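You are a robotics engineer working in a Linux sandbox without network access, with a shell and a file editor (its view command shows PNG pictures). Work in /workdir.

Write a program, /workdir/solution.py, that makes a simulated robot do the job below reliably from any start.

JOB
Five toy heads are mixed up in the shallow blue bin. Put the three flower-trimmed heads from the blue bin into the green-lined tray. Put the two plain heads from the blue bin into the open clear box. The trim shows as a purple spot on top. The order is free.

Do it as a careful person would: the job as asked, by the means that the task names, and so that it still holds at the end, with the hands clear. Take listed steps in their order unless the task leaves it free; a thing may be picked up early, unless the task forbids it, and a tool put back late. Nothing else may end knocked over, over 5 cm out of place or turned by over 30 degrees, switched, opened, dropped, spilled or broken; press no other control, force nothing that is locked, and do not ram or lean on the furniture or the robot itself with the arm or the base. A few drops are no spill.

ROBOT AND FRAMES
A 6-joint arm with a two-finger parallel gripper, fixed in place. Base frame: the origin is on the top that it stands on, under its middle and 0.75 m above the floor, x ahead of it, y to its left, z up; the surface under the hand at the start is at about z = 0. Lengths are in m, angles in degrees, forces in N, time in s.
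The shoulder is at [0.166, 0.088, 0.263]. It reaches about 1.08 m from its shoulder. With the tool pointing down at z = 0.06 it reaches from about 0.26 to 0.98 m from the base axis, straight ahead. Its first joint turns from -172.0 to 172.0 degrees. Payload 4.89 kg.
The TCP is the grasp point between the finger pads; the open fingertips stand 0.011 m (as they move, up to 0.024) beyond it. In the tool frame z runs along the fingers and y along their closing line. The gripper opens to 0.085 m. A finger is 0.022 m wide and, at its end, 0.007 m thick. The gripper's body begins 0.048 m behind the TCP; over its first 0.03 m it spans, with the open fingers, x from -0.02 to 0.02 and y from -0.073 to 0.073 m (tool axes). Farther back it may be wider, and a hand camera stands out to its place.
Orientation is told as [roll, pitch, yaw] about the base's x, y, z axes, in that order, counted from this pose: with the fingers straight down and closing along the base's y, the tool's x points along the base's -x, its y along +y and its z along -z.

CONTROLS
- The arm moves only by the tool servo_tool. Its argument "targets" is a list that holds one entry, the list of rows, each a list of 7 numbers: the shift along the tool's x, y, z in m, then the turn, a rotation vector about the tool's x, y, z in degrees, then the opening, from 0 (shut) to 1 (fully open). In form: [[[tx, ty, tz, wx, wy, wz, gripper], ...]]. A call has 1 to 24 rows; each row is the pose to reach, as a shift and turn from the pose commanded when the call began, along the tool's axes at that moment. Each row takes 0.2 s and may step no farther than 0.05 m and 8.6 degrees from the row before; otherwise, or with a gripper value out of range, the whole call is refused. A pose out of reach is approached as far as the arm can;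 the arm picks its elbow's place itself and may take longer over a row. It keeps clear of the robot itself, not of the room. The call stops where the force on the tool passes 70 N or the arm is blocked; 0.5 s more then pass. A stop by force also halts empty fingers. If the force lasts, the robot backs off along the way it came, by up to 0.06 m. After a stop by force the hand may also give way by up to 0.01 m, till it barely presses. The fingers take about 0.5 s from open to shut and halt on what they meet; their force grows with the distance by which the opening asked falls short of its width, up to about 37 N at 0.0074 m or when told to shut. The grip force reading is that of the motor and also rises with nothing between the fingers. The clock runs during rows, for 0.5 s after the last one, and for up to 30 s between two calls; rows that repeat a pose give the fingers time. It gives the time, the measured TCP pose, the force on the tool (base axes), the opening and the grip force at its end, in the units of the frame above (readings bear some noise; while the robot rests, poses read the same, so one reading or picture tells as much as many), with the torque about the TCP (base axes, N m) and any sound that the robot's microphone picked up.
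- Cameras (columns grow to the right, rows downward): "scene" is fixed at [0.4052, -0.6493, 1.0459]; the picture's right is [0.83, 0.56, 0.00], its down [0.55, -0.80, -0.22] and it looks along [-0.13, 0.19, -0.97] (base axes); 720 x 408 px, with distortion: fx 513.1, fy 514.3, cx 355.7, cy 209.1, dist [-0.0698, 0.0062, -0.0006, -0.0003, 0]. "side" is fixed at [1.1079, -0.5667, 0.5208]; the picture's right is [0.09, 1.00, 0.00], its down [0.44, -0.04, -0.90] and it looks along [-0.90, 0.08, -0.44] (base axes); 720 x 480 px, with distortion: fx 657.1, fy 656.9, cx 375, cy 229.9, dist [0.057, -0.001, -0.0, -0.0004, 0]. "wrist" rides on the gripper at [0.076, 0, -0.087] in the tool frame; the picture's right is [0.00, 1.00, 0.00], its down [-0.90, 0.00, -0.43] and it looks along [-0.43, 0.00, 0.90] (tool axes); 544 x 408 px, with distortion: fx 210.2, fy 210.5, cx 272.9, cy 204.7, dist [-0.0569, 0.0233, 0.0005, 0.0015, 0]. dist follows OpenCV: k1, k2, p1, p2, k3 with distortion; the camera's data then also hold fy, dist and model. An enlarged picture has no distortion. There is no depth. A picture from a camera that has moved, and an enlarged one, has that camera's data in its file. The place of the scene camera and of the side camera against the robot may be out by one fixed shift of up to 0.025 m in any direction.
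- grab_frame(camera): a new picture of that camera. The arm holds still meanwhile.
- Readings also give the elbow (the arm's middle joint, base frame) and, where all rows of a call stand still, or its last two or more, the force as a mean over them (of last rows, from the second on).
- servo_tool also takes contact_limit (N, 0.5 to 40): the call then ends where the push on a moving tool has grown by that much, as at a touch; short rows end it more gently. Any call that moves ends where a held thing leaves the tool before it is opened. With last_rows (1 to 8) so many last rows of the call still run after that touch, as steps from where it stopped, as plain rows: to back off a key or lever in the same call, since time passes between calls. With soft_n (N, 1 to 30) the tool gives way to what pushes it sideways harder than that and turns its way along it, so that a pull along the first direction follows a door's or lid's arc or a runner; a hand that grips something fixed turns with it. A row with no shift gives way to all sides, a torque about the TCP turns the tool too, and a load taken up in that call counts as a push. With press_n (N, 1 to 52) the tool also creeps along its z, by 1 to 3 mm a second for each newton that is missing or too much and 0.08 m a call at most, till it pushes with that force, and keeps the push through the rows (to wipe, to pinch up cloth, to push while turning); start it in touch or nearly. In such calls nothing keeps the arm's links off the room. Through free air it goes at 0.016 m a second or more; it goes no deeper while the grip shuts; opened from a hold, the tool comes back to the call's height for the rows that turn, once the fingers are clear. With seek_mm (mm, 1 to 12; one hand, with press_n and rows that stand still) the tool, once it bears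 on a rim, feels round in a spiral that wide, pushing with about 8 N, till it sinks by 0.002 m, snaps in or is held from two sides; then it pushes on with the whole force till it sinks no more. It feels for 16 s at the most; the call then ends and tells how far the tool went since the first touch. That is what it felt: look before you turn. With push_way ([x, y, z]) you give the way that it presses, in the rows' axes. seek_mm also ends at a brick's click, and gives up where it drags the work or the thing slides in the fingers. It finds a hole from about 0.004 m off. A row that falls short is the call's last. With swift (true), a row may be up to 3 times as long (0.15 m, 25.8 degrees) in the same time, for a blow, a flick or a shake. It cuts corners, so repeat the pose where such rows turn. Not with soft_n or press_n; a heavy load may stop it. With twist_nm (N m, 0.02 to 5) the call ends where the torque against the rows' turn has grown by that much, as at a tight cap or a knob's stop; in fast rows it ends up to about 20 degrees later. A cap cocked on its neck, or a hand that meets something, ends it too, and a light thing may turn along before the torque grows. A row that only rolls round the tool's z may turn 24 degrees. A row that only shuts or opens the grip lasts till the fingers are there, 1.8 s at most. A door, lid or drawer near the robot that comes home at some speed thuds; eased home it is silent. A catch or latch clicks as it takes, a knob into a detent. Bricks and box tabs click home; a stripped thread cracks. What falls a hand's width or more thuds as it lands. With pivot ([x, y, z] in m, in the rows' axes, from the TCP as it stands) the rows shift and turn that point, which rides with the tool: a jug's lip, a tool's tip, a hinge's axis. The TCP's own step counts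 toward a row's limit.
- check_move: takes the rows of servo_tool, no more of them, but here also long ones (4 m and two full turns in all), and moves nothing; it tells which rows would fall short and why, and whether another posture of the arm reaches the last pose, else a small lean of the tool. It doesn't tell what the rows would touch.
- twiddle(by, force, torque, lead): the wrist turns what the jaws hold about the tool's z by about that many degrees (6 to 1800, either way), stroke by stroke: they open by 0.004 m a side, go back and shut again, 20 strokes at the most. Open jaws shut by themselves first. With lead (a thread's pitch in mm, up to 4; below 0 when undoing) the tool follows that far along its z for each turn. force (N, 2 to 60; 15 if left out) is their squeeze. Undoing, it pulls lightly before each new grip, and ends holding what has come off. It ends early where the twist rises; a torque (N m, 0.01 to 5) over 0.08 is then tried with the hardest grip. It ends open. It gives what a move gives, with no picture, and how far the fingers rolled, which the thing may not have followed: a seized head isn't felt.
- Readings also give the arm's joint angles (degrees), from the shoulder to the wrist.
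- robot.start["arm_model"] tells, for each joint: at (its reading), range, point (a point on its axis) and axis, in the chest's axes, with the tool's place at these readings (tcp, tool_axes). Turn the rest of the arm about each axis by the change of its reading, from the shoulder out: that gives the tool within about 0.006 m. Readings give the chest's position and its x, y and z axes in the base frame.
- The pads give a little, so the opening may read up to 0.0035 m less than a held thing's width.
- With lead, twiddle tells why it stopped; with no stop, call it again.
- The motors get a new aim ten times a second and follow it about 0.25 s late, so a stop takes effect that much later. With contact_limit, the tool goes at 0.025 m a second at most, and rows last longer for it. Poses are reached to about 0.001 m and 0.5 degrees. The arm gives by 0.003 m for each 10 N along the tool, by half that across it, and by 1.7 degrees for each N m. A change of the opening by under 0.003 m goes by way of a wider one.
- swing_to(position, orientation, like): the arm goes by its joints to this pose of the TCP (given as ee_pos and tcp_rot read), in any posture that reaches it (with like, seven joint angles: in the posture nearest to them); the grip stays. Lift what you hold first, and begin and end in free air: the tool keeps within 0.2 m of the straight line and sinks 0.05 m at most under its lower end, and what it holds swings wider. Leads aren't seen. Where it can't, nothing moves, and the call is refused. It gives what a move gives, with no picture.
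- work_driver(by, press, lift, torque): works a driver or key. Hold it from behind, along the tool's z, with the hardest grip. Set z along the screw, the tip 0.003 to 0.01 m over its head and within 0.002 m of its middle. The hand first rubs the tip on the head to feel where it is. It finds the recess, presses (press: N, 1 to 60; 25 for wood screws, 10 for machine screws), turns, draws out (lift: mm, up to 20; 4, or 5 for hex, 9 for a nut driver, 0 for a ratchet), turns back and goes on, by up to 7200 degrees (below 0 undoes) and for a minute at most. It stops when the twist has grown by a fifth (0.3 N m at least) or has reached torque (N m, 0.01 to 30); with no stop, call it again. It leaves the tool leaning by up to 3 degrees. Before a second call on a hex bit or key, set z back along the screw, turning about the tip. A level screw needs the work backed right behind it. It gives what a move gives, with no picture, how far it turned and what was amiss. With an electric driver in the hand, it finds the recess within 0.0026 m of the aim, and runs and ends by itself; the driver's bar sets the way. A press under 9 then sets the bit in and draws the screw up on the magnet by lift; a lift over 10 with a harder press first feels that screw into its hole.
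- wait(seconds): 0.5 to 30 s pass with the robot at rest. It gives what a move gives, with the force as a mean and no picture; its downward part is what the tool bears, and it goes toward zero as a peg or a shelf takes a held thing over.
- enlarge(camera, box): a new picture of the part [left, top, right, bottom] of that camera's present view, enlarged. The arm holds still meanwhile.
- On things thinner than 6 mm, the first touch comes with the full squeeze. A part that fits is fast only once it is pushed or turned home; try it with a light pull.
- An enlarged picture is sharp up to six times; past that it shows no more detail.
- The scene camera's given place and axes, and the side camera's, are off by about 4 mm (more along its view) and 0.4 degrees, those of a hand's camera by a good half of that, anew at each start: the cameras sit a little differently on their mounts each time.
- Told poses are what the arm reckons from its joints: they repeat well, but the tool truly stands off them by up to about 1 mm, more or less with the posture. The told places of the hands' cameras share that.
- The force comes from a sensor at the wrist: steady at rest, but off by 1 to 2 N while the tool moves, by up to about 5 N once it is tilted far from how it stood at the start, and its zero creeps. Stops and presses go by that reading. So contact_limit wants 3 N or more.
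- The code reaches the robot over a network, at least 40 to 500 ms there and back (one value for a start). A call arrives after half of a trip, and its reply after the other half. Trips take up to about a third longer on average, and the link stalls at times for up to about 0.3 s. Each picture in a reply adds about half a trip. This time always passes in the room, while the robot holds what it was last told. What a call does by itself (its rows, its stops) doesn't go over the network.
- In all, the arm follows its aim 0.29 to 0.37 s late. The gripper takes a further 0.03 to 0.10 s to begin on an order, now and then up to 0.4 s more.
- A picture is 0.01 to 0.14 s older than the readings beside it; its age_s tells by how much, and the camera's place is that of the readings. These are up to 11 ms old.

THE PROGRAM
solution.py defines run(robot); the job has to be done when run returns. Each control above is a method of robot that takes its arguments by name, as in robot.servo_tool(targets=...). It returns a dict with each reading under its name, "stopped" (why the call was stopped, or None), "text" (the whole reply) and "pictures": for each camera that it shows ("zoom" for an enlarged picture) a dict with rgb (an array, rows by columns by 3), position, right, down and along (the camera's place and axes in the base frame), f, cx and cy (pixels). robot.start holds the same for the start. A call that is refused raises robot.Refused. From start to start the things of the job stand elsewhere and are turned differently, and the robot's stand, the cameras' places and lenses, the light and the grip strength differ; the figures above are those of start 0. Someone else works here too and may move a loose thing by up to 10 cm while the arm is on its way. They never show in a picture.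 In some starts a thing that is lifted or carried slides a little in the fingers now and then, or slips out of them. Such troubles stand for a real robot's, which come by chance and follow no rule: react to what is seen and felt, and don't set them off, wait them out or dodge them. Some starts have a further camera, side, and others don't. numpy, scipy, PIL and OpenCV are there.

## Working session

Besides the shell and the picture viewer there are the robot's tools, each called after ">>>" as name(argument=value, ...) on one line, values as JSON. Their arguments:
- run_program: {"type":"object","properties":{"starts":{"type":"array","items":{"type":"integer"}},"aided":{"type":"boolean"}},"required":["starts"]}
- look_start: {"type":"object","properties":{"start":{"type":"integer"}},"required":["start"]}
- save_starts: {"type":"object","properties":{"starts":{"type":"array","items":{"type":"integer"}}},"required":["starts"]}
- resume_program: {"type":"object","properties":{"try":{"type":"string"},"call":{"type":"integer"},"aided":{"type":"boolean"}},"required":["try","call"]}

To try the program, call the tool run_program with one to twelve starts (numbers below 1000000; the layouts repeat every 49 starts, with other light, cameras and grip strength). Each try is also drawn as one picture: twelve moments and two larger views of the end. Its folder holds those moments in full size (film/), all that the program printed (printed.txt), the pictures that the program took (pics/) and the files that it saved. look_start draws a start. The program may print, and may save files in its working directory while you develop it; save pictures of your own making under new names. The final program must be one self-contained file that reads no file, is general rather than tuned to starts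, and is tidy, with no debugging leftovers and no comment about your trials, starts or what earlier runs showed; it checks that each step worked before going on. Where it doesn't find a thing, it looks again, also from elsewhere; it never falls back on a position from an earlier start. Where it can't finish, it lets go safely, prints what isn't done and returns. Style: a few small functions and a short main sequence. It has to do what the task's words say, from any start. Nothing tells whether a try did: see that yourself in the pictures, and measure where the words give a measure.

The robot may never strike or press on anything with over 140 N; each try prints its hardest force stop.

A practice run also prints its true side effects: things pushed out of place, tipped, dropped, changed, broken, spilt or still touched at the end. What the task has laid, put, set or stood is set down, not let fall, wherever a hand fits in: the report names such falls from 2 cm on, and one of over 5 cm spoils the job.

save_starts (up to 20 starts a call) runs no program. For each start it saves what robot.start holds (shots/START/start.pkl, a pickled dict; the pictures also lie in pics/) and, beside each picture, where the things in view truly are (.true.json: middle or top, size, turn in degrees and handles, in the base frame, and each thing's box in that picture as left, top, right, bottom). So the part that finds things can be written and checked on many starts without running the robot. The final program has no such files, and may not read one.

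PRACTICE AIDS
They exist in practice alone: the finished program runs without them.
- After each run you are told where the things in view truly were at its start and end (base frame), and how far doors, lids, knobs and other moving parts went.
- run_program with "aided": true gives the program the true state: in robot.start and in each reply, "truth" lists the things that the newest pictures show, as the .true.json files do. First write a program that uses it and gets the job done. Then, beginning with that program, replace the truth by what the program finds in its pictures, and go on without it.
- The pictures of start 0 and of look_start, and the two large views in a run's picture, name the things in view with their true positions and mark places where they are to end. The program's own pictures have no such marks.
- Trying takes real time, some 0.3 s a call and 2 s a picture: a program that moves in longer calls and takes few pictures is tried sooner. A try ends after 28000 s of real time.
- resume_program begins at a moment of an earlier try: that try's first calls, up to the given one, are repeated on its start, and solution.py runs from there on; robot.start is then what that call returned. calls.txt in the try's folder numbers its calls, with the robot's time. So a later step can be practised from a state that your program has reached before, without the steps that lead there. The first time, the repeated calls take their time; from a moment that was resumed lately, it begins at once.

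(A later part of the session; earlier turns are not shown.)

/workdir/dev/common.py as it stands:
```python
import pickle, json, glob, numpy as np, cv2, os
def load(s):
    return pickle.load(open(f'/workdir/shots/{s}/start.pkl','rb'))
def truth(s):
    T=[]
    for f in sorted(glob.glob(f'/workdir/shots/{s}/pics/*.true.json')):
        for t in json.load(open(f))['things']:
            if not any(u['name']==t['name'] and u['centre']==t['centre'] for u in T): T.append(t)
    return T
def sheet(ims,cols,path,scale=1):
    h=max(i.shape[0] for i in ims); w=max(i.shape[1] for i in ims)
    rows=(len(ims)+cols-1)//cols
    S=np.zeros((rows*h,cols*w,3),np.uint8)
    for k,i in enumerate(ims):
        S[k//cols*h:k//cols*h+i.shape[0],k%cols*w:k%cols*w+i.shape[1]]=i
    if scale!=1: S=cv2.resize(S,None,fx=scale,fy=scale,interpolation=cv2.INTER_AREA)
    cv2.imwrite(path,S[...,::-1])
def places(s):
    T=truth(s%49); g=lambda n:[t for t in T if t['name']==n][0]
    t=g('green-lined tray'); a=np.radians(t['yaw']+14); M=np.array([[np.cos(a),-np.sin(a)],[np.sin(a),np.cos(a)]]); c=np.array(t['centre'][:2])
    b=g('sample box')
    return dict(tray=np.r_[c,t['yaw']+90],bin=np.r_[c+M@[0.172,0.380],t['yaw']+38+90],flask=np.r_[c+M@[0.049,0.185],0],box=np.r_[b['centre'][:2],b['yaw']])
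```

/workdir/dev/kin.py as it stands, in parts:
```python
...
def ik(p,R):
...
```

View /workdir/start0/pics/000_scene.png

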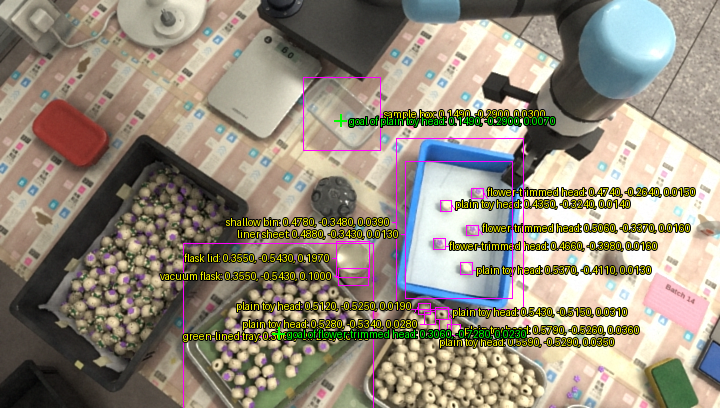

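```bash
cd /workdir/dev; cat > v1.py <<'E'
import pickle,sys,glob
from common import *
ims=[]
for s in (1,3,4,9):
    L=dict(pickle.load(open(f'/workdir/runs/005_start{s}/log.pkl','rb')))
    ims+=[L['bin']['rgb'],L['tray']['rgb'],L['box0']['rgb']]
    print(s,places(s))
sheet(ims,3,'d.png')
E
python v1.py; python - <<'E'
import sys; sys.path.insert(0,'/workdir/dev')
from common import *
for t in truth(1): print(t)
for s in range(49):
    p=places(s); d=load(s); print(s,p['bin'].round(3),p['box'].round(3),'side' in d['pictures'],d['ee_pos'])
E
```

```text
1 {'tray': array([ 0.586, -0.413, 31.   ]), 'bin': array([ 0.97632294, -0.26592179, 69.        ]), 'flask': array([ 0.75146299, -0.31683348,  0.        ]), 'box': array([ 8.21e-01,  8.00e-03, -2.10e+01])}
3 {'tray': array([ 0.586, -0.413, 31.   ]), 'bin': array([ 0.97632294, -0.26592179, 69.        ]), 'flask': array([ 0.75146299, -0.31683348,  0.        ]), 'box': array([ 8.99e-01,  2.70e-02, -5.40e+01])}
4 {'tray': array([ 0.356, -0.728, 76.   ]), 'bin': array([  0.528,  -0.348, 114.   ]), 'flask': array([ 0.405, -0.543,  0.   ]), 'box': array([  0.239,  -0.291, 138.   ])}
9 {'tray': array([ 0.356, -0.728, 76.   ]), 'bin': array([  0.528,  -0.348, 114.   ]), 'flask': array([ 0.405, -0.543,  0.   ]), 'box': array([ 0.163, -0.405, 95.   ])}
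{'name': 'flower-trimmed head', 'centre': [0.932, -0.293, 0.016], 'size': [0.026, 0.021, 0.022], 'yaw': -46.0, 'tilt': 1, 'foot_top_z': [0.004, 0.027], 'box': [442, 299, 453, 312]}
{'name': 'green-lined tray', 'centre': [0.586, -0.413, 0.013], 'size': [0.238, 0.318, 0.026], 'yaw': -59.0, 'tilt': 0, 'foot_top_z': [0.0, 0.026], 'box': [199, 203, 356, 322]}
{'name': 'flower-trimmed head', 'centre': [1.033, -0.203, 0.015], 'size': [0.026, 0.021, 0.022], 'yaw': -46.0, 'tilt': 3, 'foot_top_z': [0.004, 0.027], 'box': [505, 290, 516, 302]}
{'name': 'flower-trimmed head', 'centre': [1.003, -0.278, 0.016], 'size': [0.026, 0.021, 0.022], 'yaw': -45.0, 'tilt': 3, 'foot_top_z': [0.004, 0.028], 'box': [475, 313, 487, 325]}
{'name': 'plain toy head', 'centre': [0.974, -0.352, 0.013], 'size': [0.026, 0.021, 0.018], 'yaw': -45.0, 'tilt': 3, 'foot_top_z': [0.004, 0.023], 'box': [445, 335, 456, 348]}
{'name': 'sample box', 'centre': [0.821, 0.008, 0.03], 'size': [0.162, 0.09, 0.061], 'yaw': -21.0, 'tilt': 0, 'foot_top_z': [0.0, 0.061], 'box': [445, 120, 516, 195]}
{'name': 'plain toy head', 'centre': [0.962, -0.218, 0.014], 'size': [0.026, 0.021, 0.018], 'yaw': -45.0, 'tilt': 0, 'foot_top_z': [0.004, 0.023], 'box': [473, 277, 484, 290]}
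{'name': 'bear cub figure', 'centre': [0.409, -0.186, 0.053], 'size': [0.026, 0.021, 0.036], 'yaw': -149.0, 'tilt': 36, 'foot_top_z': [0.031, 0.075], 'box': [265, 123, 277, 134]}
{'name': 'bear cub figure', 'centre': [0.417, -0.157, 0.047], 'size': [0.026, 0.021, 0.036], 'yaw': 4.0, 'tilt': 98, 'foot_top_z': [0.03, 0.063], 'box': [275, 113, 290, 128]}
{'name': 'bear cub figure', 'centre': [0.498, -0.2, 0.048], 'size': [0.026, 0.021, 0.036], 'yaw': 3.0, 'tilt': 96, 'foot_top_z': [0.035, 0.061], 'box': [295, 147, 309, 158]}
{'name': 'bear cub figure', 'centre': [0.45, -0.147, 0.041], 'size': [0.026, 0.021, 0.036], 'yaw': -30.0, 'tilt': 48, 'foot_top_z': [0.016, 0.065], 'box': [290, 119, 305, 131]}
{'name': 'bear cub figure', 'centre': [0.465, -0.162, 0.038], 'size': [0.026, 0.021, 0.036], 'yaw': 123.0, 'tilt': 46, 'foot_top_z': [0.014, 0.063], 'box': [291, 130, 307, 142]}
{'name': 'bear cub figure', 'centre': [0.421, -0.113, 0.042], 'size': [0.026, 0.021, 0.036], 'yaw': -31.0, 'tilt': 54, 'foot_top_z': [0.02, 0.064], 'box': [290, 101, 302, 113]}
{'name': 'bear cub figure', 'centre': [0.418, -0.092, 0.043], 'size': [0.026, 0.021, 0.036], 'yaw': 123.0, 'tilt': 20, 'foot_top_z': [0.022, 0.065], 'box': [295, 91, 305, 105]}
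{'name': 'bear cub figure', 'centre': [0.442, -0.189, 0.04], 'size': [0.026, 0.021, 0.036], 'yaw': -31.0, 'tilt': 77, 'foot_top_z': [0.021, 0.059], 'box': [275, 133, 292, 144]}
{'name': 'bear cub figure', 'centre': [0.449, -0.095, 0.04], 'size': [0.026, 0.021, 0.036], 'yaw': 80.0, 'tilt': 35, 'foot_top_z': [0.016, 0.064], 'box': [304, 101, 318, 113]}
0 [  0.478  -0.348 114.   ] [ 1.49e-01 -2.90e-01  1.71e+02] True [0.4821, -0.2979, 0.3703]
1 [ 0.976 -0.266 69.   ] [ 8.21e-01  8.00e-03 -2.10e+01] True [0.4643, -0.1476, 0.3792]
2 [ 0.976 -0.266 69.   ] [ 0.823  0.07  55.   ] True [0.299, -0.408, 0.2964]
3 [ 0.976 -0.266 69.   ] [ 8.99e-01  2.70e-02 -5.40e+01] True [0.3544, -0.3214, 0.329]
4 [  0.528  -0.348 114.   ] [  0.239  -0.291 138.   ] True [0.2412, -0.5542, 0.2945]
5 [ 0.976 -0.266 69.   ] [ 8.56e-01  1.90e-02 -1.19e+02] True [0.5423, -0.1591, 0.3696]
6 [  0.528  -0.348 114.   ] [   0.241   -0.296 -129.   ] True [0.3275, -0.417, 0.3054]
7 [  0.528  -0.348 114.   ] [  0.228  -0.272 -29.   ] True [0.509, -0.2139, 0.3705]
8 [  0.528  -0.348 114.   ] [ 0.197 -0.301 47.   ] True [0.1425, -0.5644, 0.3098]
9 [  0.528  -0.348 114.   ] [ 0.163 -0.405 95.   ] True [0.4929, -0.1262, 0.3567]
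10 [ 0.976 -0.266 69.   ] [8.94e-01 2.50e-02 4.00e+01] True [0.5432, -0.1665, 0.3491]
11 [  0.528  -0.348 114.   ] [  0.256  -0.231 -63.   ] True [0.4775, -0.2588, 0.2967]
12 [ 0.976 -0.266 69.   ] [ 8.85e-01  1.40e-02 -1.80e+02] True [0.3518, -0.2776, 0.2921]
13 [ 0.976 -0.266 69.   ] [7.86e-01 1.60e-02 5.90e+01] True [0.3454, -0.2837, 0.3536]
14 [ 0.976 -0.266 69.   ] [  0.922   0.056 -42.   ] True [0.4101, -0.1868, 0.2854]
15 [ 0.976 -0.266 69.   ] [9.13e-01 6.60e-02 1.24e+02] True [0.4945, 0.1086, 0.2914]
16 [ 0.976 -0.266 69.   ] [8.9e-01 1.9e-02 4.8e+01] True [0.4673, -0.0809, 0.2791]
17 [  0.478  -0.348 114.   ] [ 0.187 -0.291 77.   ] True [0.2081, -0.499, 0.3577]
18 [ 0.976 -0.266 69.   ] [8.36e-01 5.50e-02 1.65e+02] True [0.4966, 0.0767, 0.3132]
19 [ 0.975 -0.266 69.   ] [ 0.778  0.057 46.   ] True [0.4779, -0.3463, 0.2983]
20 [ 0.976 -0.266 69.   ] [ 8.58e-01  8.40e-02 -1.59e+02] True [0.579, 0.1392, 0.2785]
21 [  0.478  -0.298 114.   ] [ 0.191 -0.274 -6.   ] True [0.328, -0.4675, 0.3143]
22 [  0.528  -0.298 114.   ] [ 0.257 -0.246 -8.   ] True [0.29, -0.3229, 0.2803]
23 [ 0.976 -0.266 69.   ] [8.97e-01 4.50e-02 8.40e+01] True [0.5478, -0.1362, 0.3633]
24 [  0.478  -0.348 114.   ] [ 0.111 -0.39  95.   ] True [0.2787, -0.5064, 0.3445]
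25 [ 0.976 -0.266 69.   ] [8.32e-01 4.10e-02 7.00e+01] True [0.3373, -0.3451, 0.3134]
26 [  0.528  -0.348 114.   ] [  0.173  -0.407 -81.   ] True [0.3805, -0.3497, 0.3332]
27 [  0.528  -0.348 114.   ] [   0.232   -0.274 -157.   ] True [0.513, -0.2201, 0.2976]
28 [ 0.975 -0.266 69.   ] [ 8.99e-01  3.60e-02 -1.07e+02] True [0.6307, -0.0693, 0.3031]
29 [ 0.975 -0.266 69.   ] [ 8.32e-01  6.70e-02 -1.25e+02] True [0.4961, -0.3751, 0.3716]
30 [  0.478  -0.348 114.   ] [ 0.214 -0.315  9.   ] True [0.2431, -0.5161, 0.3597]
31 [  0.528  -0.348 114.   ] [  0.277  -0.297 -91.   ] True [0.3797, -0.4522, 0.2978]
32 [ 0.976 -0.266 69.   ] [ 8.27e-01  2.90e-02 -1.55e+02] True [0.5491, 0.1973, 0.3738]
33 [ 0.976 -0.266 69.   ] [8.27e-01 4.60e-02 6.40e+01] True [0.6391, 0.0347, 0.352]
34 [  0.528  -0.348 114.   ] [  0.271  -0.288 -96.   ] True [0.0362, -0.4502, 0.3762]
35 [  0.528  -0.348 114.   ] [  0.275  -0.305 -78.   ] True [0.2866, -0.5769, 0.3226]
36 [  0.478  -0.348 114.   ] [ 0.177 -0.316 -6.   ] True [0.4477, -0.2964, 0.376]
37 [ 0.975 -0.266 69.   ] [ 8.97e-01  4.70e-02 -8.30e+01] True [0.4294, 0.1606, 0.3113]
38 [  0.528  -0.348 114.   ] [   0.289   -0.219 -102.   ] True [0.3378, -0.4135, 0.3018]
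39 [ 0.976 -0.266 69.   ] [ 8.56e-01  5.40e-02 -1.67e+02] True [0.2912, -0.5023, 0.3703]
40 [  0.528  -0.298 114.   ] [   0.246   -0.248 -136.   ] True [0.5965, -0.0093, 0.3733]
41 [ 0.975 -0.266 69.   ] [8.99e-01 6.60e-02 1.50e+02] True [0.5493, 0.2189, 0.2921]
42 [  0.528  -0.348 114.   ] [  0.199  -0.293 -66.   ] True [0.3918, -0.4047, 0.2887]
43 [ 0.976 -0.266 69.   ] [  0.897   0.033 -12.   ] True [0.5577, -0.1526, 0.3141]
44 [  0.528  -0.348 114.   ] [ 0.205 -0.282 62.   ] True [0.4681, -0.2443, 0.3312]
45 [  0.878   0.502 114.   ] [ 0.544  0.7   58.   ] True [0.3333, 0.2886, 0.3262]
46 [  0.528  -0.348 114.   ] [  0.181  -0.432 -99.   ] True [0.0376, -0.5383, 0.2733]
47 [ 0.976 -0.266 69.   ] [ 8.15e-01 -3.60e-02  1.06e+02] True [0.6435, -0.0196, 0.3725]
48 [ 0.976 -0.266 69.   ] [ 0.863  0.059 17.   ] True [0.4702, 0.0738, 0.3792]
```

View /workdir/dev/d.png

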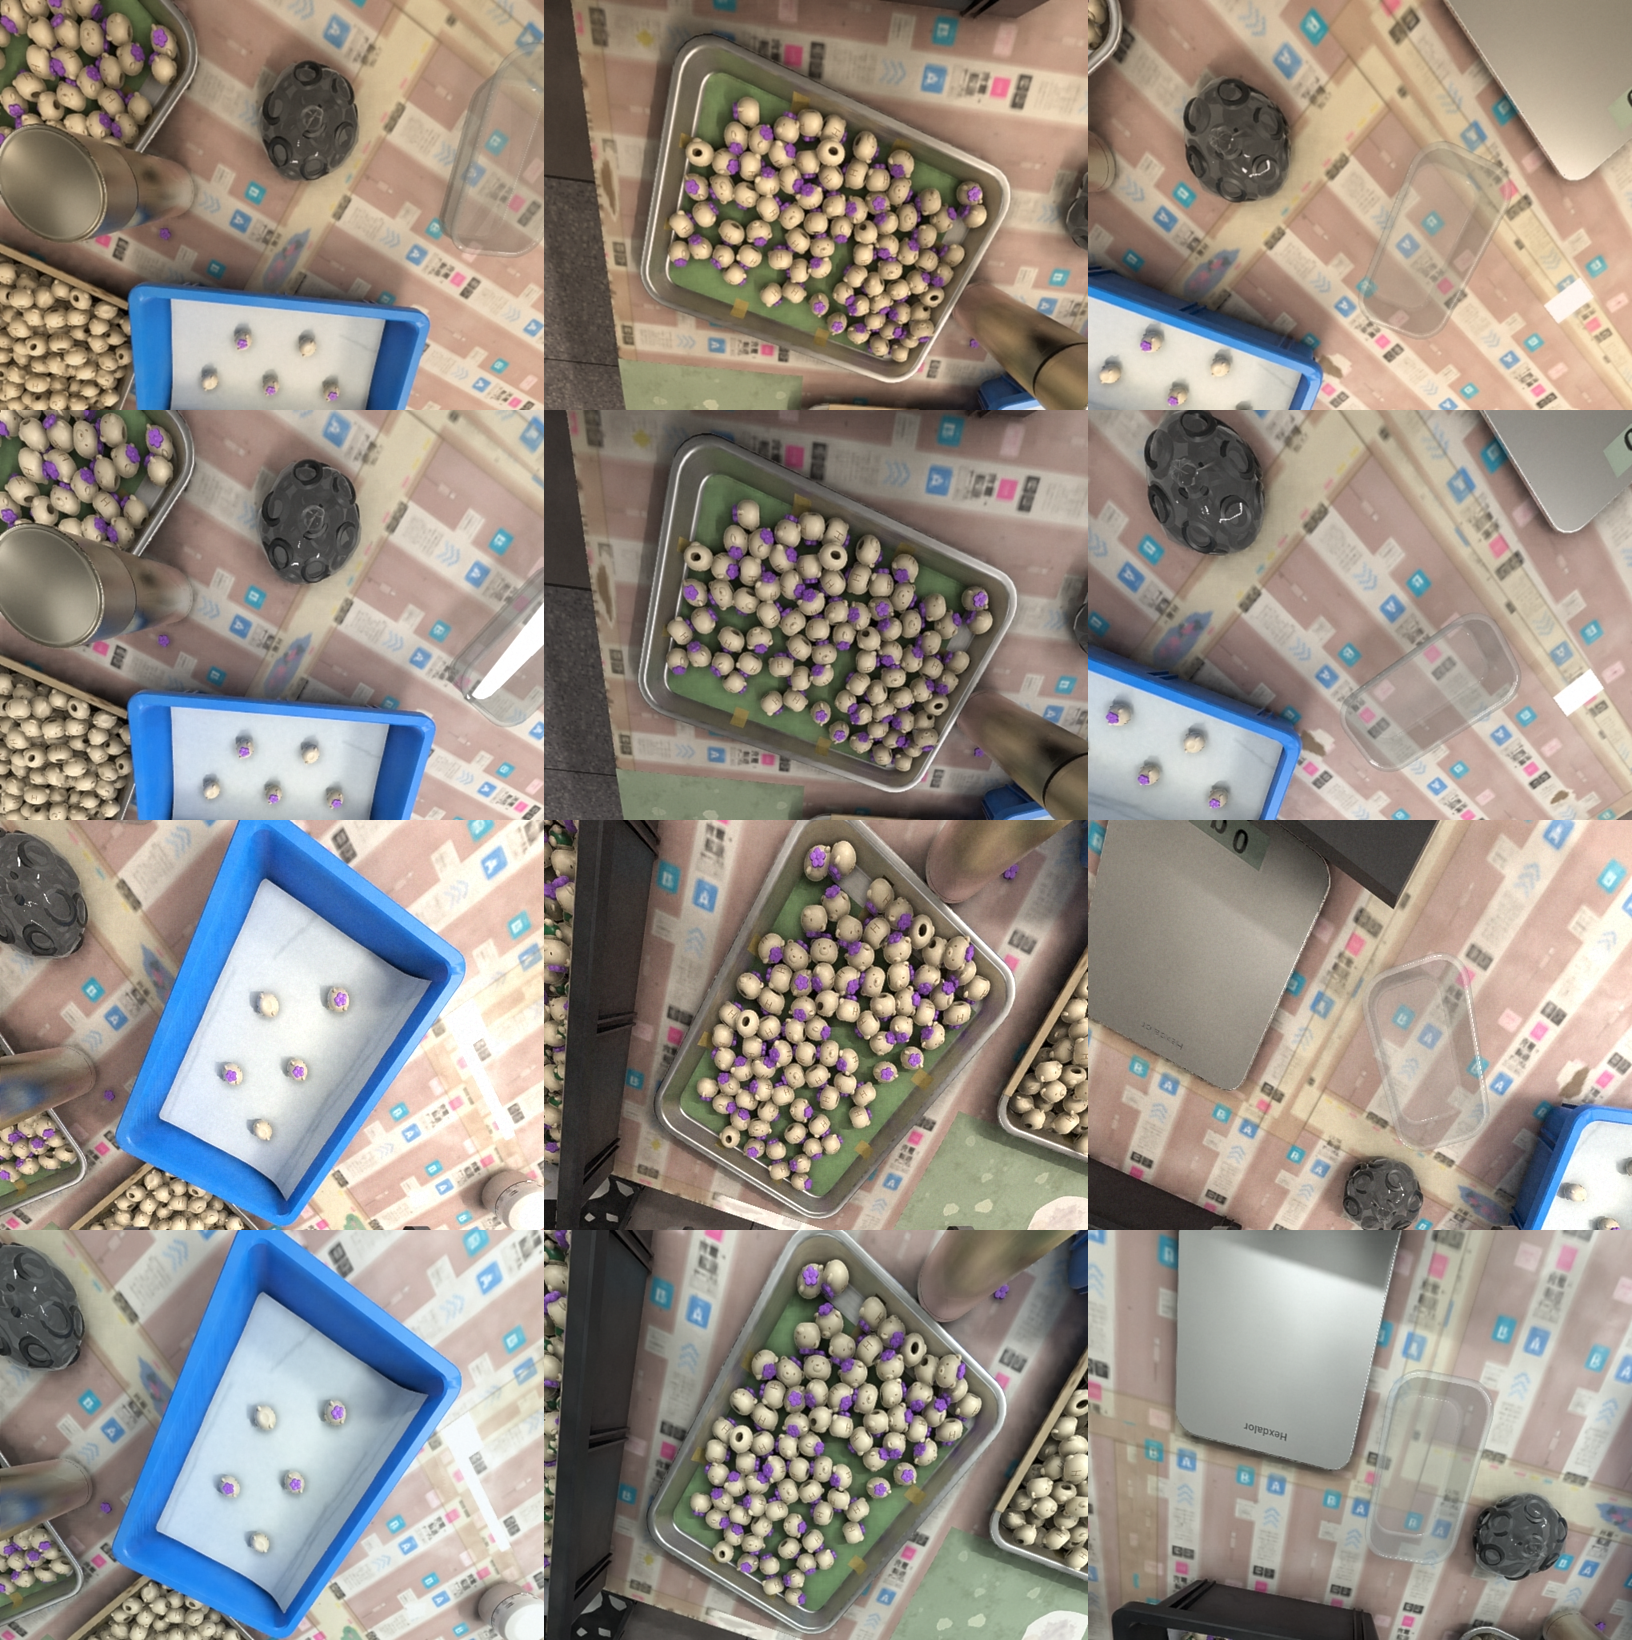

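```bash
cd /workdir/dev; cat > arm.py <<'E'
from collections import namedtuple

import cv2
import numpy as np
from scipy.spatial.transform import Rotation as Rot

Shape = namedtuple("Shape", "half corner top wall edges")
Thing = namedtuple("Thing", "shape xy yaw")

BIN = Shape((0.1525, 0.106), 0.018, 0.078, 0.018, (0.0,))
TRAY = Shape((0.159, 0.119), 0.03, 0.026, 0.012, (0.0, 0.005))
BOX = Shape((0.081, 0.045), 0.027, 0.06, 0.007, (0.0, 0.005))
FLASK = Shape((0.0275, 0.0275), 0.0275, 0.22, 1.0, (0.001, 0.0035))
HEAD = Shape((0.012, 0.012), 0.012, 0.024, 1.0, (0.001,))
MOUNT = Thing(Shape((0.155, 0.185), 0.0, 0.11, 1.0, ()), np.array([0.018, -0.06]), 0.0)
FLOOR, HEAD_MIDDLE = 0.004, 0.0135

DOWN = np.diag([-1.0, 1.0, -1.0])
SHOULDER = np.array([0.06, 0.0, 0.263])
UPPER_ARM, FOREARM, OFFSET, WRIST, HAND = 0.425, 0.392, 0.134, 0.1, 0.242
STRETCH, ROLL_LIMIT = 0.8135, np.radians(168)
FULL_GAP, TIP = 0.085, 0.0235
TRAVEL_HEIGHT, HOVER = 0.3, 0.1
VIEW = [116, 0, 428, 234]


def turn(angle):
    c, s = np.cos(angle), np.sin(angle)
    return np.array([[c, -s], [s, c]])


def rim_distance(thing, xy):
    d = np.abs((xy - thing.xy) @ turn(thing.yaw)) - thing.shape.half + thing.shape.corner
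    return np.linalg.norm(np.maximum(d, 0), axis=-1) + np.minimum(d.max(-1), 0) - thing.shape.corner


def distance(thing, points):
    side = rim_distance(thing, points[..., :2])
    side, up = np.maximum(side, -side - thing.shape.wall), points[..., 2] - thing.shape.top
    return np.hypot(np.maximum(side, 0), np.maximum(up, 0)) + np.minimum(np.maximum(side, up), 0)


def posture(p, R):
    x, y, z = (p - HAND * R[..., 2] - SHOULDER).T
    ahead = np.sqrt(np.maximum(x * x + y * y - OFFSET ** 2, 1e-6))
    swing = np.arctan2(y, x) - np.arctan2(OFFSET, ahead)
    hand = Rot.from_rotvec(np.multiply.outer(-swing, [0, 0, 1])) * Rot.from_matrix(R @ DOWN)
    pitch, side, roll = hand.as_euler("YXZ").T
    return np.stack([swing, ahead - WRIST * np.cos(pitch), z + WRIST * np.sin(pitch), pitch, side, roll], -1)


def links(q):
    swing, reach, height, pitch = q[:, :4].T
    arm = Rot.from_rotvec(np.outer(swing, [0, 0, 1]))
    span = np.hypot(reach, height)
    rise = np.arctan2(height, reach) + np.arccos(
        np.clip((UPPER_ARM ** 2 + span ** 2 - FOREARM ** 2) / (2 * UPPER_ARM * span), -1, 1))
    side = np.full(len(q), OFFSET)
    joints = [(UPPER_ARM * np.cos(rise), 0 * side, UPPER_ARM * np.sin(rise)), (reach, 0 * side, height),
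              (reach, side, height), (reach + WRIST * np.cos(pitch), side, height - WRIST * np.sin(pitch))]
    joints = [SHOULDER + arm.apply(np.stack(j, -1)) for j in joints]
    R = (arm * Rot.from_euler("YXZ", q[:, 3:])).as_matrix() @ DOWN
    return joints, joints[-1] + HAND * R[..., 2], R


def hand_spheres(gap):
    finger = [(0.007, 0.004, 0.019, 0.004), (0.005, 0.007, 0.003, 0.007), (0.008, 0.016, -0.022, 0.013),
              (0.008, 0.024, -0.045, 0.013), (0.008, 0.04, -0.07, 0.014)]
    spheres = [(a * x, b * (gap / 2 + y), z, r) for x, y, z, r in finger for a in (-1, 1) for b in (-1, 1)]
    spheres += [(0, 0, -0.075, 0.03), (0.08, 0, -0.097, 0.023), (-0.035, 0, -0.097, 0.026)]
    return np.array(spheres + [(0, 0, z, 0.041) for z in np.arange(-0.11, -0.28, -0.025)])


def clearance(q, gap, things):
    joints, p, R = links(q)
    hand = hand_spheres(gap)
    arm = np.concatenate([np.linspace(a, b, n, axis=1) for a, b, n in zip(joints, joints[1:], (14, 6, 5))], 1)
    centres = np.concatenate([p[:, None] + hand[:, :3] @ R.transpose(0, 2, 1), arm], 1)
    radii = np.r_[hand[:, 3], np.full(arm.shape[1], 0.043)]
    return np.min([(distance(thing, centres) - radii).min(1) for thing in things], 0)


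def reachable(q):
    return (np.hypot(q[..., 1], q[..., 2]) < STRETCH) & (np.abs(q[..., 5]) < ROLL_LIMIT)


def raised(q):
    top = q.copy()
    top[:, 2] += np.maximum(TRAVEL_HEIGHT - links(q)[1][:, 2], 0)
    top[:, 1] = np.minimum(q[:, 1], np.sqrt((STRETCH - 0.005) ** 2 - top[:, 2] ** 2))
    return top


def attitudes(yaws, leans=np.arange(-36, 37, 4), sides=(0,)):
    angles = np.stack(np.meshgrid(yaws, np.radians(leans), np.radians(sides)), -1).reshape(-1, 3)
    return Rot.from_euler("ZYX", angles).as_matrix() @ DOWN


def approach_room(p, R, gap, things):
    low, hover = posture(p, R), posture(p - HOVER * R[..., 2], R)
    fits = reachable(low) & reachable(hover) & (np.abs(low - hover)[:, 5] < 1)
    room = np.full(len(p), -1.0)
    if fits.any():
        low, hover = low[fits], hover[fits]
        path = [*np.linspace(low, hover, 4), *np.linspace(hover, raised(hover), 4)[1:]]
        room[fits] = np.min([clearance(q, gap, things) for q in path], 0)
    return room


def lean_of(R):
    return np.arccos(np.clip(-R[..., 2, 2], -1, 1))


def pinch_poses(xy, R, lift=0.002):
    """TCP places that put a head lying at xy between the pads, with the fingertips just off the floor."""
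    dip = 0.011 * np.abs(R[:, 2, 0]) + 0.018 * np.abs(R[:, 2, 1])
    beyond = np.maximum((HEAD_MIDDLE - FLOOR - lift - dip) / -R[:, 2, 2], 0.003)
    return np.r_[xy, HEAD_MIDDLE] - (TIP - beyond)[:, None] * R[..., 2]
E
cat > s2.py <<'E'
import time,sys
from arm import *
from common import *
import kin
def things(s):
    P=places(s); T={k:Thing(sh,P[k][:2],np.radians(P[k][2])) for k,sh in (('bin',BIN),('tray',TRAY),('box',BOX),('flask',FLASK))}
    H=[np.array(t['centre'][:2]) for t in truth(s%49) if 'head' in t['name'] and rim_distance(T['bin'],np.array(t['centre'][:2]))<-0.01]
    return T,H
if __name__=='__main__':
  R=attitudes([0.3,1.0],[10],[5]); p=np.array([[0.8,-0.2,0.1]]*2); q=posture(p,R); print(np.degrees(q[:,[0,5]]),links(q)[1],np.abs(links(q)[2]-R).max(),kin.ik(p,R)['roll'],kin.ik(p,R)['el'],links(q)[0][0])
  for s,shift in((0,0),(4,0),(1,0),(1,0.03),(1,0.045),(45,0),(45,0.045)):
    T,H=things(s); b=T['bin']; n=turn(b.yaw)@[0,1]; d=n*shift; b=b._replace(xy=b.xy+d); H=[h+d for h in H]
    print(s,shift,len(H))
    for i,h in enumerate(H):
      for sides in((0,),(-8,0,8)):
        t=time.time(); R=attitudes(np.radians(np.arange(0,360,10)),sides=sides); p=pinch_poses(h,R)
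        ob=[T['flask'],b]+[Thing(HEAD,g,0) for j,g in enumerate(H) if j!=i]
        room=approach_room(p,R,0.04,ob); cost=np.degrees(lean_of(R))/10+np.maximum(0.015-room,0)*500+np.abs(R[:,:2,1]@n)*1.0; k=cost.argmin(); q=posture(p[k],R[k])
        print('  ',h.round(3),sides,'room %.3f max %.3f lean %.0f across %.2f span %.4f'%(room[k],room.max(),np.degrees(lean_of(R[k])),abs(R[k,:2,1]@n),np.hypot(q[1],q[2])),np.degrees(q[3:]).round(),'%.2fs'%(time.time()-t))
E
python s2.py; python - <<'E'
import sys; sys.path.insert(0,'/workdir/dev')
from common import *
print(load(1)['arm_model'])
print({tuple(t['foot_top_z']) for s in range(49) for t in truth(s) if t['name'] in('green-lined tray','sample box')})
E
```

```text
[[-24.28760314  40.77134012]
 [-22.36382924  78.69355225]] [[ 0.8 -0.2  0.1]
 [ 0.8 -0.2  0.1]] 2.220446049250313e-16 [-40.77134012 -78.69355225] [[ 0.37667793 -0.13522338  0.51220619]
 [ 0.37460056 -0.12186739  0.5215514 ]] [[ 0.37379871 -0.14160382  0.51220619]
 [ 0.37193715 -0.1283409   0.5215514 ]]
0 0 5
   [ 0.466 -0.398] (0,) room 0.026 max 0.028 lean 0 across 0.07 span 0.4526 [ 0.  0. 78.] 0.14s
   [ 0.466 -0.398] (-8, 0, 8) room 0.026 max 0.028 lean 0 across 0.07 span 0.4526 [ 0.  0. 78.] 0.42s
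   [ 0.474 -0.264] (0,) room 0.016 max 0.023 lean 12 across 0.72 span 0.3885 [  7.  10. 124.] 0.13s
   [ 0.474 -0.264] (-8, 0, 8) room 0.016 max 0.023 lean 14 across 0.46 span 0.4085 [ 11.  10. -74.] 0.40s
   [ 0.506 -0.337] (0,) room 0.028 max 0.029 lean 0 across 0.07 span 0.4428 [ 0.  0. 71.] 0.13s
   [ 0.506 -0.337] (-8, 0, 8) room 0.028 max 0.029 lean 0 across 0.07 span 0.4428 [ 0.  0. 71.] 0.40s
   [ 0.537 -0.411] (0,) room 0.015 max 0.023 lean 16 across 0.69 span 0.4498 [-13.  10.  36.] 0.13s
   [ 0.537 -0.411] (-8, 0, 8) room 0.015 max 0.023 lean 11 across 0.88 span 0.4803 [-5. 10. 17.] 0.41s
   [ 0.435 -0.324] (0,) room 0.026 max 0.028 lean 0 across 0.07 span 0.3772 [ 0.  0. 77.] 0.13s
   [ 0.435 -0.324] (-8, 0, 8) room 0.026 max 0.028 lean 0 across 0.07 span 0.3772 [ 0.  0. 77.] 0.43s
4 0 5
   [ 0.516 -0.398] (0,) room 0.026 max 0.028 lean 0 across 0.07 span 0.4903 [ 0.  0. 74.] 0.14s
   [ 0.516 -0.398] (-8, 0, 8) room 0.026 max 0.028 lean 0 across 0.07 span 0.4903 [ 0.  0. 74.] 0.41s
   [ 0.524 -0.264] (0,) room 0.016 max 0.023 lean 12 across 0.72 span 0.4296 [  6.  10. 120.] 0.13s
   [ 0.524 -0.264] (-8, 0, 8) room 0.016 max 0.023 lean 14 across 0.46 span 0.4491 [ 10.  10. -79.] 0.41s
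   [ 0.556 -0.337] (0,) room 0.028 max 0.029 lean 0 across 0.07 span 0.4846 [ 0.  0. 67.] 0.13s
   [ 0.556 -0.337] (-8, 0, 8) room 0.028 max 0.029 lean 0 across 0.07 span 0.4846 [ 0.  0. 67.] 0.40s
   [ 0.587 -0.411] (0,) room 0.015 max 0.023 lean 16 across 0.69 span 0.4885 [-14.   9.  32.] 0.13s
   [ 0.587 -0.411] (-8, 0, 8) room 0.015 max 0.023 lean 11 across 0.88 span 0.5181 [-6. 10. 13.] 0.41s
   [ 0.485 -0.324] (0,) room 0.026 max 0.028 lean 0 across 0.07 span 0.4174 [ 0.  0. 72.] 0.14s
   [ 0.485 -0.324] (-8, 0, 8) room 0.026 max 0.028 lean 0 across 0.07 span 0.4174 [ 0.  0. 72.] 0.42s
1 0 5
   [ 0.932 -0.293] (0,) room 0.005 max 0.005 lean 4 across 0.66 span 0.7960 [-3.  3. 48.] 0.06s
   [ 0.932 -0.293] (-8, 0, 8) room 0.011 max 0.012 lean 8 across 0.15 span 0.8036 [-0.  8. -1.] 0.19s
   [ 1.033 -0.203] (0,) room -0.005 max -0.005 lean 20 across 0.02 span 0.8025 [-20.  -0.  -0.] 0.02s
   [ 1.033 -0.203] (-8, 0, 8) room 0.001 max 0.001 lean 18 across 0.48 span 0.8094 [ -18.    1. -152.] 0.06s
   [ 1.003 -0.278] (0,) room 0.019 max 0.019 lean 32 across 0.75 span 0.8066 [-21. -25. 132.] 0.03s
   [ 1.003 -0.278] (-8, 0, 8) room 0.019 max 0.019 lean 32 across 0.75 span 0.8066 [-21. -25. 132.] 0.07s
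   [ 0.974 -0.352] (0,) room -0.010 max -0.010 lean 16 across 0.52 span 0.8112 [-12.  11.  41.] 0.03s
   [ 0.974 -0.352] (-8, 0, 8) room -0.004 max -0.004 lean 21 across 0.92 span 0.8111 [-11.  19. -99.] 0.08s
   [ 0.962 -0.218] (0,) room 0.011 max 0.011 lean 4 across 0.48 span 0.8038 [ -4.  -2. -29.] 0.06s
   [ 0.962 -0.218] (-8, 0, 8) room 0.015 max 0.015 lean 9 across 0.18 span 0.7989 [-5. -7. 10.] 0.17s
1 0.03 5
   [ 0.904 -0.282] (0,) room 0.017 max 0.017 lean 4 across 0.16 span 0.7981 [ 4.  0. -3.] 0.09s
   [ 0.904 -0.282] (-8, 0, 8) room 0.017 max 0.017 lean 4 across 0.16 span 0.7981 [ 4.  0. -3.] 0.24s
   [ 1.005 -0.192] (0,) room 0.001 max 0.001 lean 12 across 0.36 span 0.8036 [ -11.    4. -160.] 0.03s
   [ 1.005 -0.192] (-8, 0, 8) room 0.010 max 0.010 lean 11 across 0.84 span 0.8095 [-11.  -3. -61.] 0.11s
   [ 0.975 -0.267] (0,) room 0.018 max 0.019 lean 28 across 0.86 span 0.7995 [-14. -25. 121.] 0.04s
   [ 0.975 -0.267] (-8, 0, 8) room 0.014 max 0.019 lean 25 across 0.67 span 0.8009 [-13. -22. 139.] 0.13s
   [ 0.946 -0.341] (0,) room 0.004 max 0.004 lean 8 across 0.63 span 0.8125 [ -7.  -4. 148.] 0.04s
   [ 0.946 -0.341] (-8, 0, 8) room 0.009 max 0.009 lean 11 across 0.98 span 0.8121 [ -5.  10. 111.] 0.14s
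   [ 0.934 -0.207] (0,) room 0.012 max 0.012 lean 0 across 0.02 span 0.7882 [0. 0. 2.] 0.08s
   [ 0.934 -0.207] (-8, 0, 8) room 0.015 max 0.015 lean 8 across 0.35 span 0.7976 [ 3.  7. 24.] 0.22s
1 0.045 5
   [ 0.89  -0.277] (0,) room 0.016 max 0.016 lean 4 across 0.02 span 0.7833 [ 4. -0.  7.] 0.09s
   [ 0.89  -0.277] (-8, 0, 8) room 0.016 max 0.017 lean 4 across 0.02 span 0.7833 [ 4. -0.  7.] 0.25s
   [ 0.991 -0.187] (0,) room 0.008 max 0.008 lean 8 across 0.66 span 0.8097 [-6.  5. 41.] 0.04s
   [ 0.991 -0.187] (-8, 0, 8) room 0.014 max 0.014 lean 9 across 0.84 span 0.8004 [ -9.   0. -60.] 0.14s
   [ 0.961 -0.262] (0,) room 0.018 max 0.019 lean 28 across 0.86 span 0.7846 [-14. -25. 121.] 0.05s
   [ 0.961 -0.262] (-8, 0, 8) room 0.014 max 0.019 lean 25 across 0.67 span 0.7860 [-13. -22. 139.] 0.16s
   [ 0.932 -0.336] (0,) room 0.006 max 0.006 lean 12 across 0.95 span 0.8085 [-2. 12. 82.] 0.05s
   [ 0.932 -0.336] (-8, 0, 8) room 0.004 max 0.006 lean 9 across 0.01 span 0.8070 [-5. -7.  7.] 0.17s
   [ 0.92  -0.202] (0,) room 0.019 max 0.020 lean 4 across 0.02 span 0.7917 [ 4. -0.  2.] 0.09s
   [ 0.92  -0.202] (-8, 0, 8) room 0.019 max 0.020 lean 4 across 0.02 span 0.7917 [ 4. -0.  2.] 0.25s
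45 0 5
   [0.866 0.452] (0,) room 0.005 max 0.005 lean 4 across 0.59 span 0.7988 [-3.  3. 40.] 0.06s
   [0.866 0.452] (-8, 0, 8) room 0.011 max 0.011 lean 9 across 0.28 span 0.8041 [-1.  9. 22.] 0.19s
   [0.874 0.586] (0,) room -0.008 max -0.008 lean 24 across 0.24 span 0.8074 [-23.  -8. 161.] 0.02s
   [0.874 0.586] (-8, 0, 8) room -0.003 max -0.003 lean 21 across 0.36 span 0.8078 [-21.  -2. 153.] 0.05s
   [0.906 0.513] (0,) room 0.015 max 0.015 lean 36 across 0.69 span 0.8040 [-25. -27. 136.] 0.02s
   [0.906 0.513] (-8, 0, 8) room 0.015 max 0.015 lean 36 across 0.69 span 0.8040 [-25. -27. 136.] 0.07s
   [0.937 0.439] (0,) room -0.011 max -0.011 lean 16 across 0.44 span 0.8084 [ -13.    9. -147.] 0.03s
   [0.937 0.439] (-8, 0, 8) room -0.002 max -0.002 lean 14 across 0.80 span 0.8122 [ -13.    7. -118.] 0.08s
   [0.835 0.526] (0,) room 0.008 max 0.008 lean 4 across 0.41 span 0.8122 [ -4.  -2. 154.] 0.05s
   [0.835 0.526] (-8, 0, 8) room 0.014 max 0.014 lean 9 across 0.09 span 0.8125 [-4. -8.  2.] 0.17s
45 0.045 5
   [0.825 0.434] (0,) room 0.016 max 0.016 lean 4 across 0.07 span 0.7874 [ 4.  0. -1.] 0.09s
   [0.825 0.434] (-8, 0, 8) room 0.016 max 0.017 lean 4 across 0.07 span 0.7874 [ 4.  0. -1.] 0.25s
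   [0.833 0.568] (0,) room -0.000 max -0.000 lean 12 across 0.10 span 0.7976 [-12.   0.   2.] 0.04s
   [0.833 0.568] (-8, 0, 8) room 0.013 max 0.013 lean 9 across 0.89 span 0.8108 [ -9.  -1. -68.] 0.12s
   [0.865 0.495] (0,) room 0.020 max 0.020 lean 32 across 0.81 span 0.7832 [-17. -28. 123.] 0.05s
   [0.865 0.495] (-8, 0, 8) room 0.014 max 0.020 lean 25 across 0.73 span 0.8058 [-10. -23. 131.] 0.15s
   [0.896 0.421] (0,) room 0.007 max 0.007 lean 8 across 0.91 span 0.8104 [-2.  8. 74.] 0.05s
   [0.896 0.421] (-8, 0, 8) room 0.007 max 0.007 lean 8 across 0.91 span 0.8104 [-2.  8. 74.] 0.17s
   [0.794 0.508] (0,) room 0.017 max 0.017 lean 4 across 0.41 span 0.7977 [  4.   2. -25.] 0.09s
   [0.794 0.508] (-8, 0, 8) room 0.017 max 0.018 lean 4 across 0.41 span 0.7977 [  4.   2. -25.] 0.24s
{'at': [-38.22, -10.65, 0.0, 109.36, 98.76, 89.99, -38.2], 'range': [[-170.0, 170.0], [-95.0, 112.0], [0.0, 0.0], [2.0, 164.0], [-66.0, 273.0], [-170.0, 170.0], [-175.0, 175.0]], 'point': [[0.06, 0.0, 0.0], [0.1454, 0.1084, 0.0], [0.1454, 0.1084, 0.0], [0.0026, 0.0541, 0.4177], [0.307, -0.1856, 0.3583], [0.3856, -0.0859, 0.3583], [0.4642, -0.1478, 0.2584]], 'axis': [[0.0, 0.0, 1.0], [0.6187, 0.7856, 0.0], [0.0, 0.0, 0.0], [0.6187, 0.7856, 0.0], [-0.6187, -0.7856, 0.0], [-0.7856, 0.6187, -0.0007], [0.0007, -0.0003, -1.0]], 'slides': [False, False, False, False, False, False, False], 'tcp': [0.4643, -0.1478, 0.1164], 'tool_axes': [[-1.0, 0.0003, -0.0007], [0.0003, 1.0, -0.0003], [0.0007, -0.0003, -1.0]]}
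{(0.0, 0.061), (0.0, 0.026)}
```

```bash
cd /workdir/dev; cat > s3.py <<'E'
from s2 import *
for s,shift,sd in((1,0.045,0),(1,0.045,0.02),(0,0,0)):
    T,H=things(s); b=T['bin']; n=turn(b.yaw)@[0,1]; d=n*shift+sd*turn(b.yaw)@[1,0]; b=b._replace(xy=b.xy+d); H=[h+d for h in H]
    print(s,shift,sd)
    for i,h in enumerate(H):
        R=attitudes(np.radians(np.arange(0,360,10)),leans=np.arange(-24,25,3),sides=(-12,-6,0,6,12)); p=pinch_poses(h,R)
        obs=[[T['flask']],[b],[Thing(HEAD,g,0) for j,g in enumerate(H) if j!=i]]
        rooms=np.array([approach_room(p,R,0.04,ob) for ob in obs])
        room=rooms.min(0)
        cost=np.degrees(lean_of(R))/10+np.maximum(0.012-room,0)**2*1e5+np.abs(R[:,:2,1]@n)*1.0+np.abs(R[:,2,1])*5
        for k in cost.argsort()[:2]:
            q=posture(p[k],R[k])
            print('  ',h.round(3),'rooms',rooms[:,k].round(3),'lean %.0f side %.0f across %.2f span %.4f'%(np.degrees(lean_of(R[k])),np.degrees(R[k,2,1]),abs(R[k,:2,1]@n),np.hypot(q[1],q[2])),np.degrees(q[3:]).round(),'at grasp',[clearance(q[None],0.04,ob).round(3)[0] for ob in obs])
E
python s3.py
```

```text
1 0.045 0
   [ 0.89  -0.277] rooms [0.014 0.026 0.03 ] lean 3 side 0 across 0.02 span 0.7786 [ 3. -0.  7.] at grasp [np.float64(0.014), np.float64(0.026), np.float64(0.03)]
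   [ 0.89  -0.277] rooms [0.014 0.025 0.03 ] lean 3 side 0 across 0.16 span 0.7783 [ 3.  0. -3.] at grasp [np.float64(0.014), np.float64(0.025), np.float64(0.03)]
   [ 0.991 -0.187] rooms [0.019 0.011 0.02 ] lean 7 side -6 across 0.85 span 0.8101 [ -7.   0. 120.] at grasp [np.float64(0.019), np.float64(0.011), np.float64(0.02)]
   [ 0.991 -0.187] rooms [0.019 0.011 0.02 ] lean 7 side 6 across 0.85 span 0.8101 [ -7.   0. -60.] at grasp [np.float64(0.019), np.float64(0.011), np.float64(0.02)]
   [ 0.961 -0.262] rooms [0.012 0.012 0.026] lean 19 side 6 across 0.77 span 0.8074 [ -7. -18. 130.] at grasp [np.float64(0.012), np.float64(0.012), np.float64(0.026)]
   [ 0.961 -0.262] rooms [0.012 0.012 0.026] lean 19 side -6 across 0.77 span 0.8074 [ -7. -18. -50.] at grasp [np.float64(0.012), np.float64(0.012), np.float64(0.026)]
   [ 0.932 -0.336] rooms [0.008 0.008 0.037] lean 6 side -0 across 0.86 span 0.8112 [ -4.  -5. 128.] at grasp [np.float64(0.008), np.float64(0.008), np.float64(0.037)]
   [ 0.932 -0.336] rooms [0.008 0.008 0.037] lean 6 side 0 across 0.86 span 0.8112 [ -4.  -5. -52.] at grasp [np.float64(0.008), np.float64(0.008), np.float64(0.037)]
   [ 0.92  -0.202] rooms [0.017 0.027 0.03 ] lean 3 side 0 across 0.02 span 0.7870 [ 3. -0.  2.] at grasp [np.float64(0.017), np.float64(0.027), np.float64(0.03)]
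   [ 0.92  -0.202] rooms [0.016 0.028 0.029] lean 3 side 0 across 0.16 span 0.7865 [ 3.  0. -8.] at grasp [np.float64(0.016), np.float64(0.028), np.float64(0.029)]
1 0.045 0.02
   [ 0.897 -0.258] rooms [0.014 0.026 0.03 ] lean 3 side 0 across 0.02 span 0.7797 [ 3. -0.  6.] at grasp [np.float64(0.014), np.float64(0.026), np.float64(0.03)]
   [ 0.897 -0.258] rooms [0.014 0.025 0.03 ] lean 3 side 0 across 0.16 span 0.7794 [ 3.  0. -4.] at grasp [np.float64(0.014), np.float64(0.025), np.float64(0.03)]
   [ 0.998 -0.168] rooms [0.013 0.012 0.035] lean 9 side 0 across 0.78 span 0.8132 [-6.  7. 50.] at grasp [np.float64(0.013), np.float64(0.012), np.float64(0.035)]
   [ 0.998 -0.168] rooms [0.013 0.012 0.035] lean 9 side 0 across 0.78 span 0.8132 [  -6.    7. -130.] at grasp [np.float64(0.013), np.float64(0.012), np.float64(0.035)]
   [ 0.968 -0.243] rooms [0.01  0.011 0.026] lean 12 side 0 across 0.86 span 0.8094 [ -6. -10. 121.] at grasp [np.float64(0.01), np.float64(0.011), np.float64(0.026)]
   [ 0.968 -0.243] rooms [0.01  0.011 0.026] lean 12 side 0 across 0.86 span 0.8094 [ -6. -10. -59.] at grasp [np.float64(0.01), np.float64(0.011), np.float64(0.026)]
   [ 0.939 -0.317] rooms [0.007 0.008 0.036] lean 7 side 6 across 0.93 span 0.8042 [ -4.   6. -61.] at grasp [np.float64(0.007), np.float64(0.008), np.float64(0.036)]
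   [ 0.939 -0.317] rooms [0.007 0.008 0.036] lean 7 side -6 across 0.93 span 0.8042 [ -4.   6. 119.] at grasp [np.float64(0.007), np.float64(0.008), np.float64(0.036)]
   [ 0.927 -0.183] rooms [0.016 0.026 0.03 ] lean 0 side 0 across 0.02 span 0.7762 [0. 0. 1.] at grasp [np.float64(0.016), np.float64(0.026), np.float64(0.03)]
   [ 0.927 -0.183] rooms [0.016 0.026 0.029] lean 0 side 0 across 0.16 span 0.7762 [ 0.  0. -9.] at grasp [np.float64(0.016), np.float64(0.026), np.float64(0.029)]
0 0 0
   [ 0.466 -0.398] rooms [0.101 0.026 0.029] lean 0 side 0 across 0.07 span 0.4526 [   0.    0. -102.] at grasp [np.float64(0.101), np.float64(0.026), np.float64(0.029)]
   [ 0.466 -0.398] rooms [0.072 0.026 0.029] lean 0 side 0 across 0.07 span 0.4526 [ 0.  0. 78.] at grasp [np.float64(0.072), np.float64(0.026), np.float64(0.029)]
   [ 0.474 -0.264] rooms [0.19  0.012 0.033] lean 6 side 0 across 0.72 span 0.3796 [  3.   5. -59.] at grasp [np.float64(0.19), np.float64(0.012), np.float64(0.033)]
   [ 0.474 -0.264] rooms [0.151 0.012 0.033] lean 6 side -0 across 0.72 span 0.3796 [  3.   5. 121.] at grasp [np.float64(0.162), np.float64(0.012), np.float64(0.033)]
   [ 0.506 -0.337] rooms [0.137 0.026 0.029] lean 0 side 0 across 0.07 span 0.4428 [   0.    0. -109.] at grasp [np.float64(0.137), np.float64(0.026), np.float64(0.029)]
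   [ 0.506 -0.337] rooms [0.137 0.028 0.029] lean 0 side 0 across 0.07 span 0.4428 [ 0.  0. 71.] at grasp [np.float64(0.137), np.float64(0.028), np.float64(0.029)]
   [ 0.537 -0.411] rooms [0.084 0.01  0.037] lean 6 side 0 across 0.81 span 0.4884 [-5.  2. 24.] at grasp [np.float64(0.084), np.float64(0.01), np.float64(0.037)]
   [ 0.537 -0.411] rooms [0.084 0.01  0.037] lean 6 side -0 across 0.81 span 0.4884 [  -5.    2. -156.] at grasp [np.float64(0.084), np.float64(0.01), np.float64(0.037)]
   [ 0.435 -0.324] rooms [0.141 0.026 0.029] lean 0 side 0 across 0.07 span 0.3772 [ 0.  0. 77.] at grasp [np.float64(0.141), np.float64(0.026), np.float64(0.029)]
   [ 0.435 -0.324] rooms [0.143 0.027 0.029] lean 0 side 0 across 0.07 span 0.3772 [   0.    0. -103.] at grasp [np.float64(0.143), np.float64(0.027), np.float64(0.029)]
```

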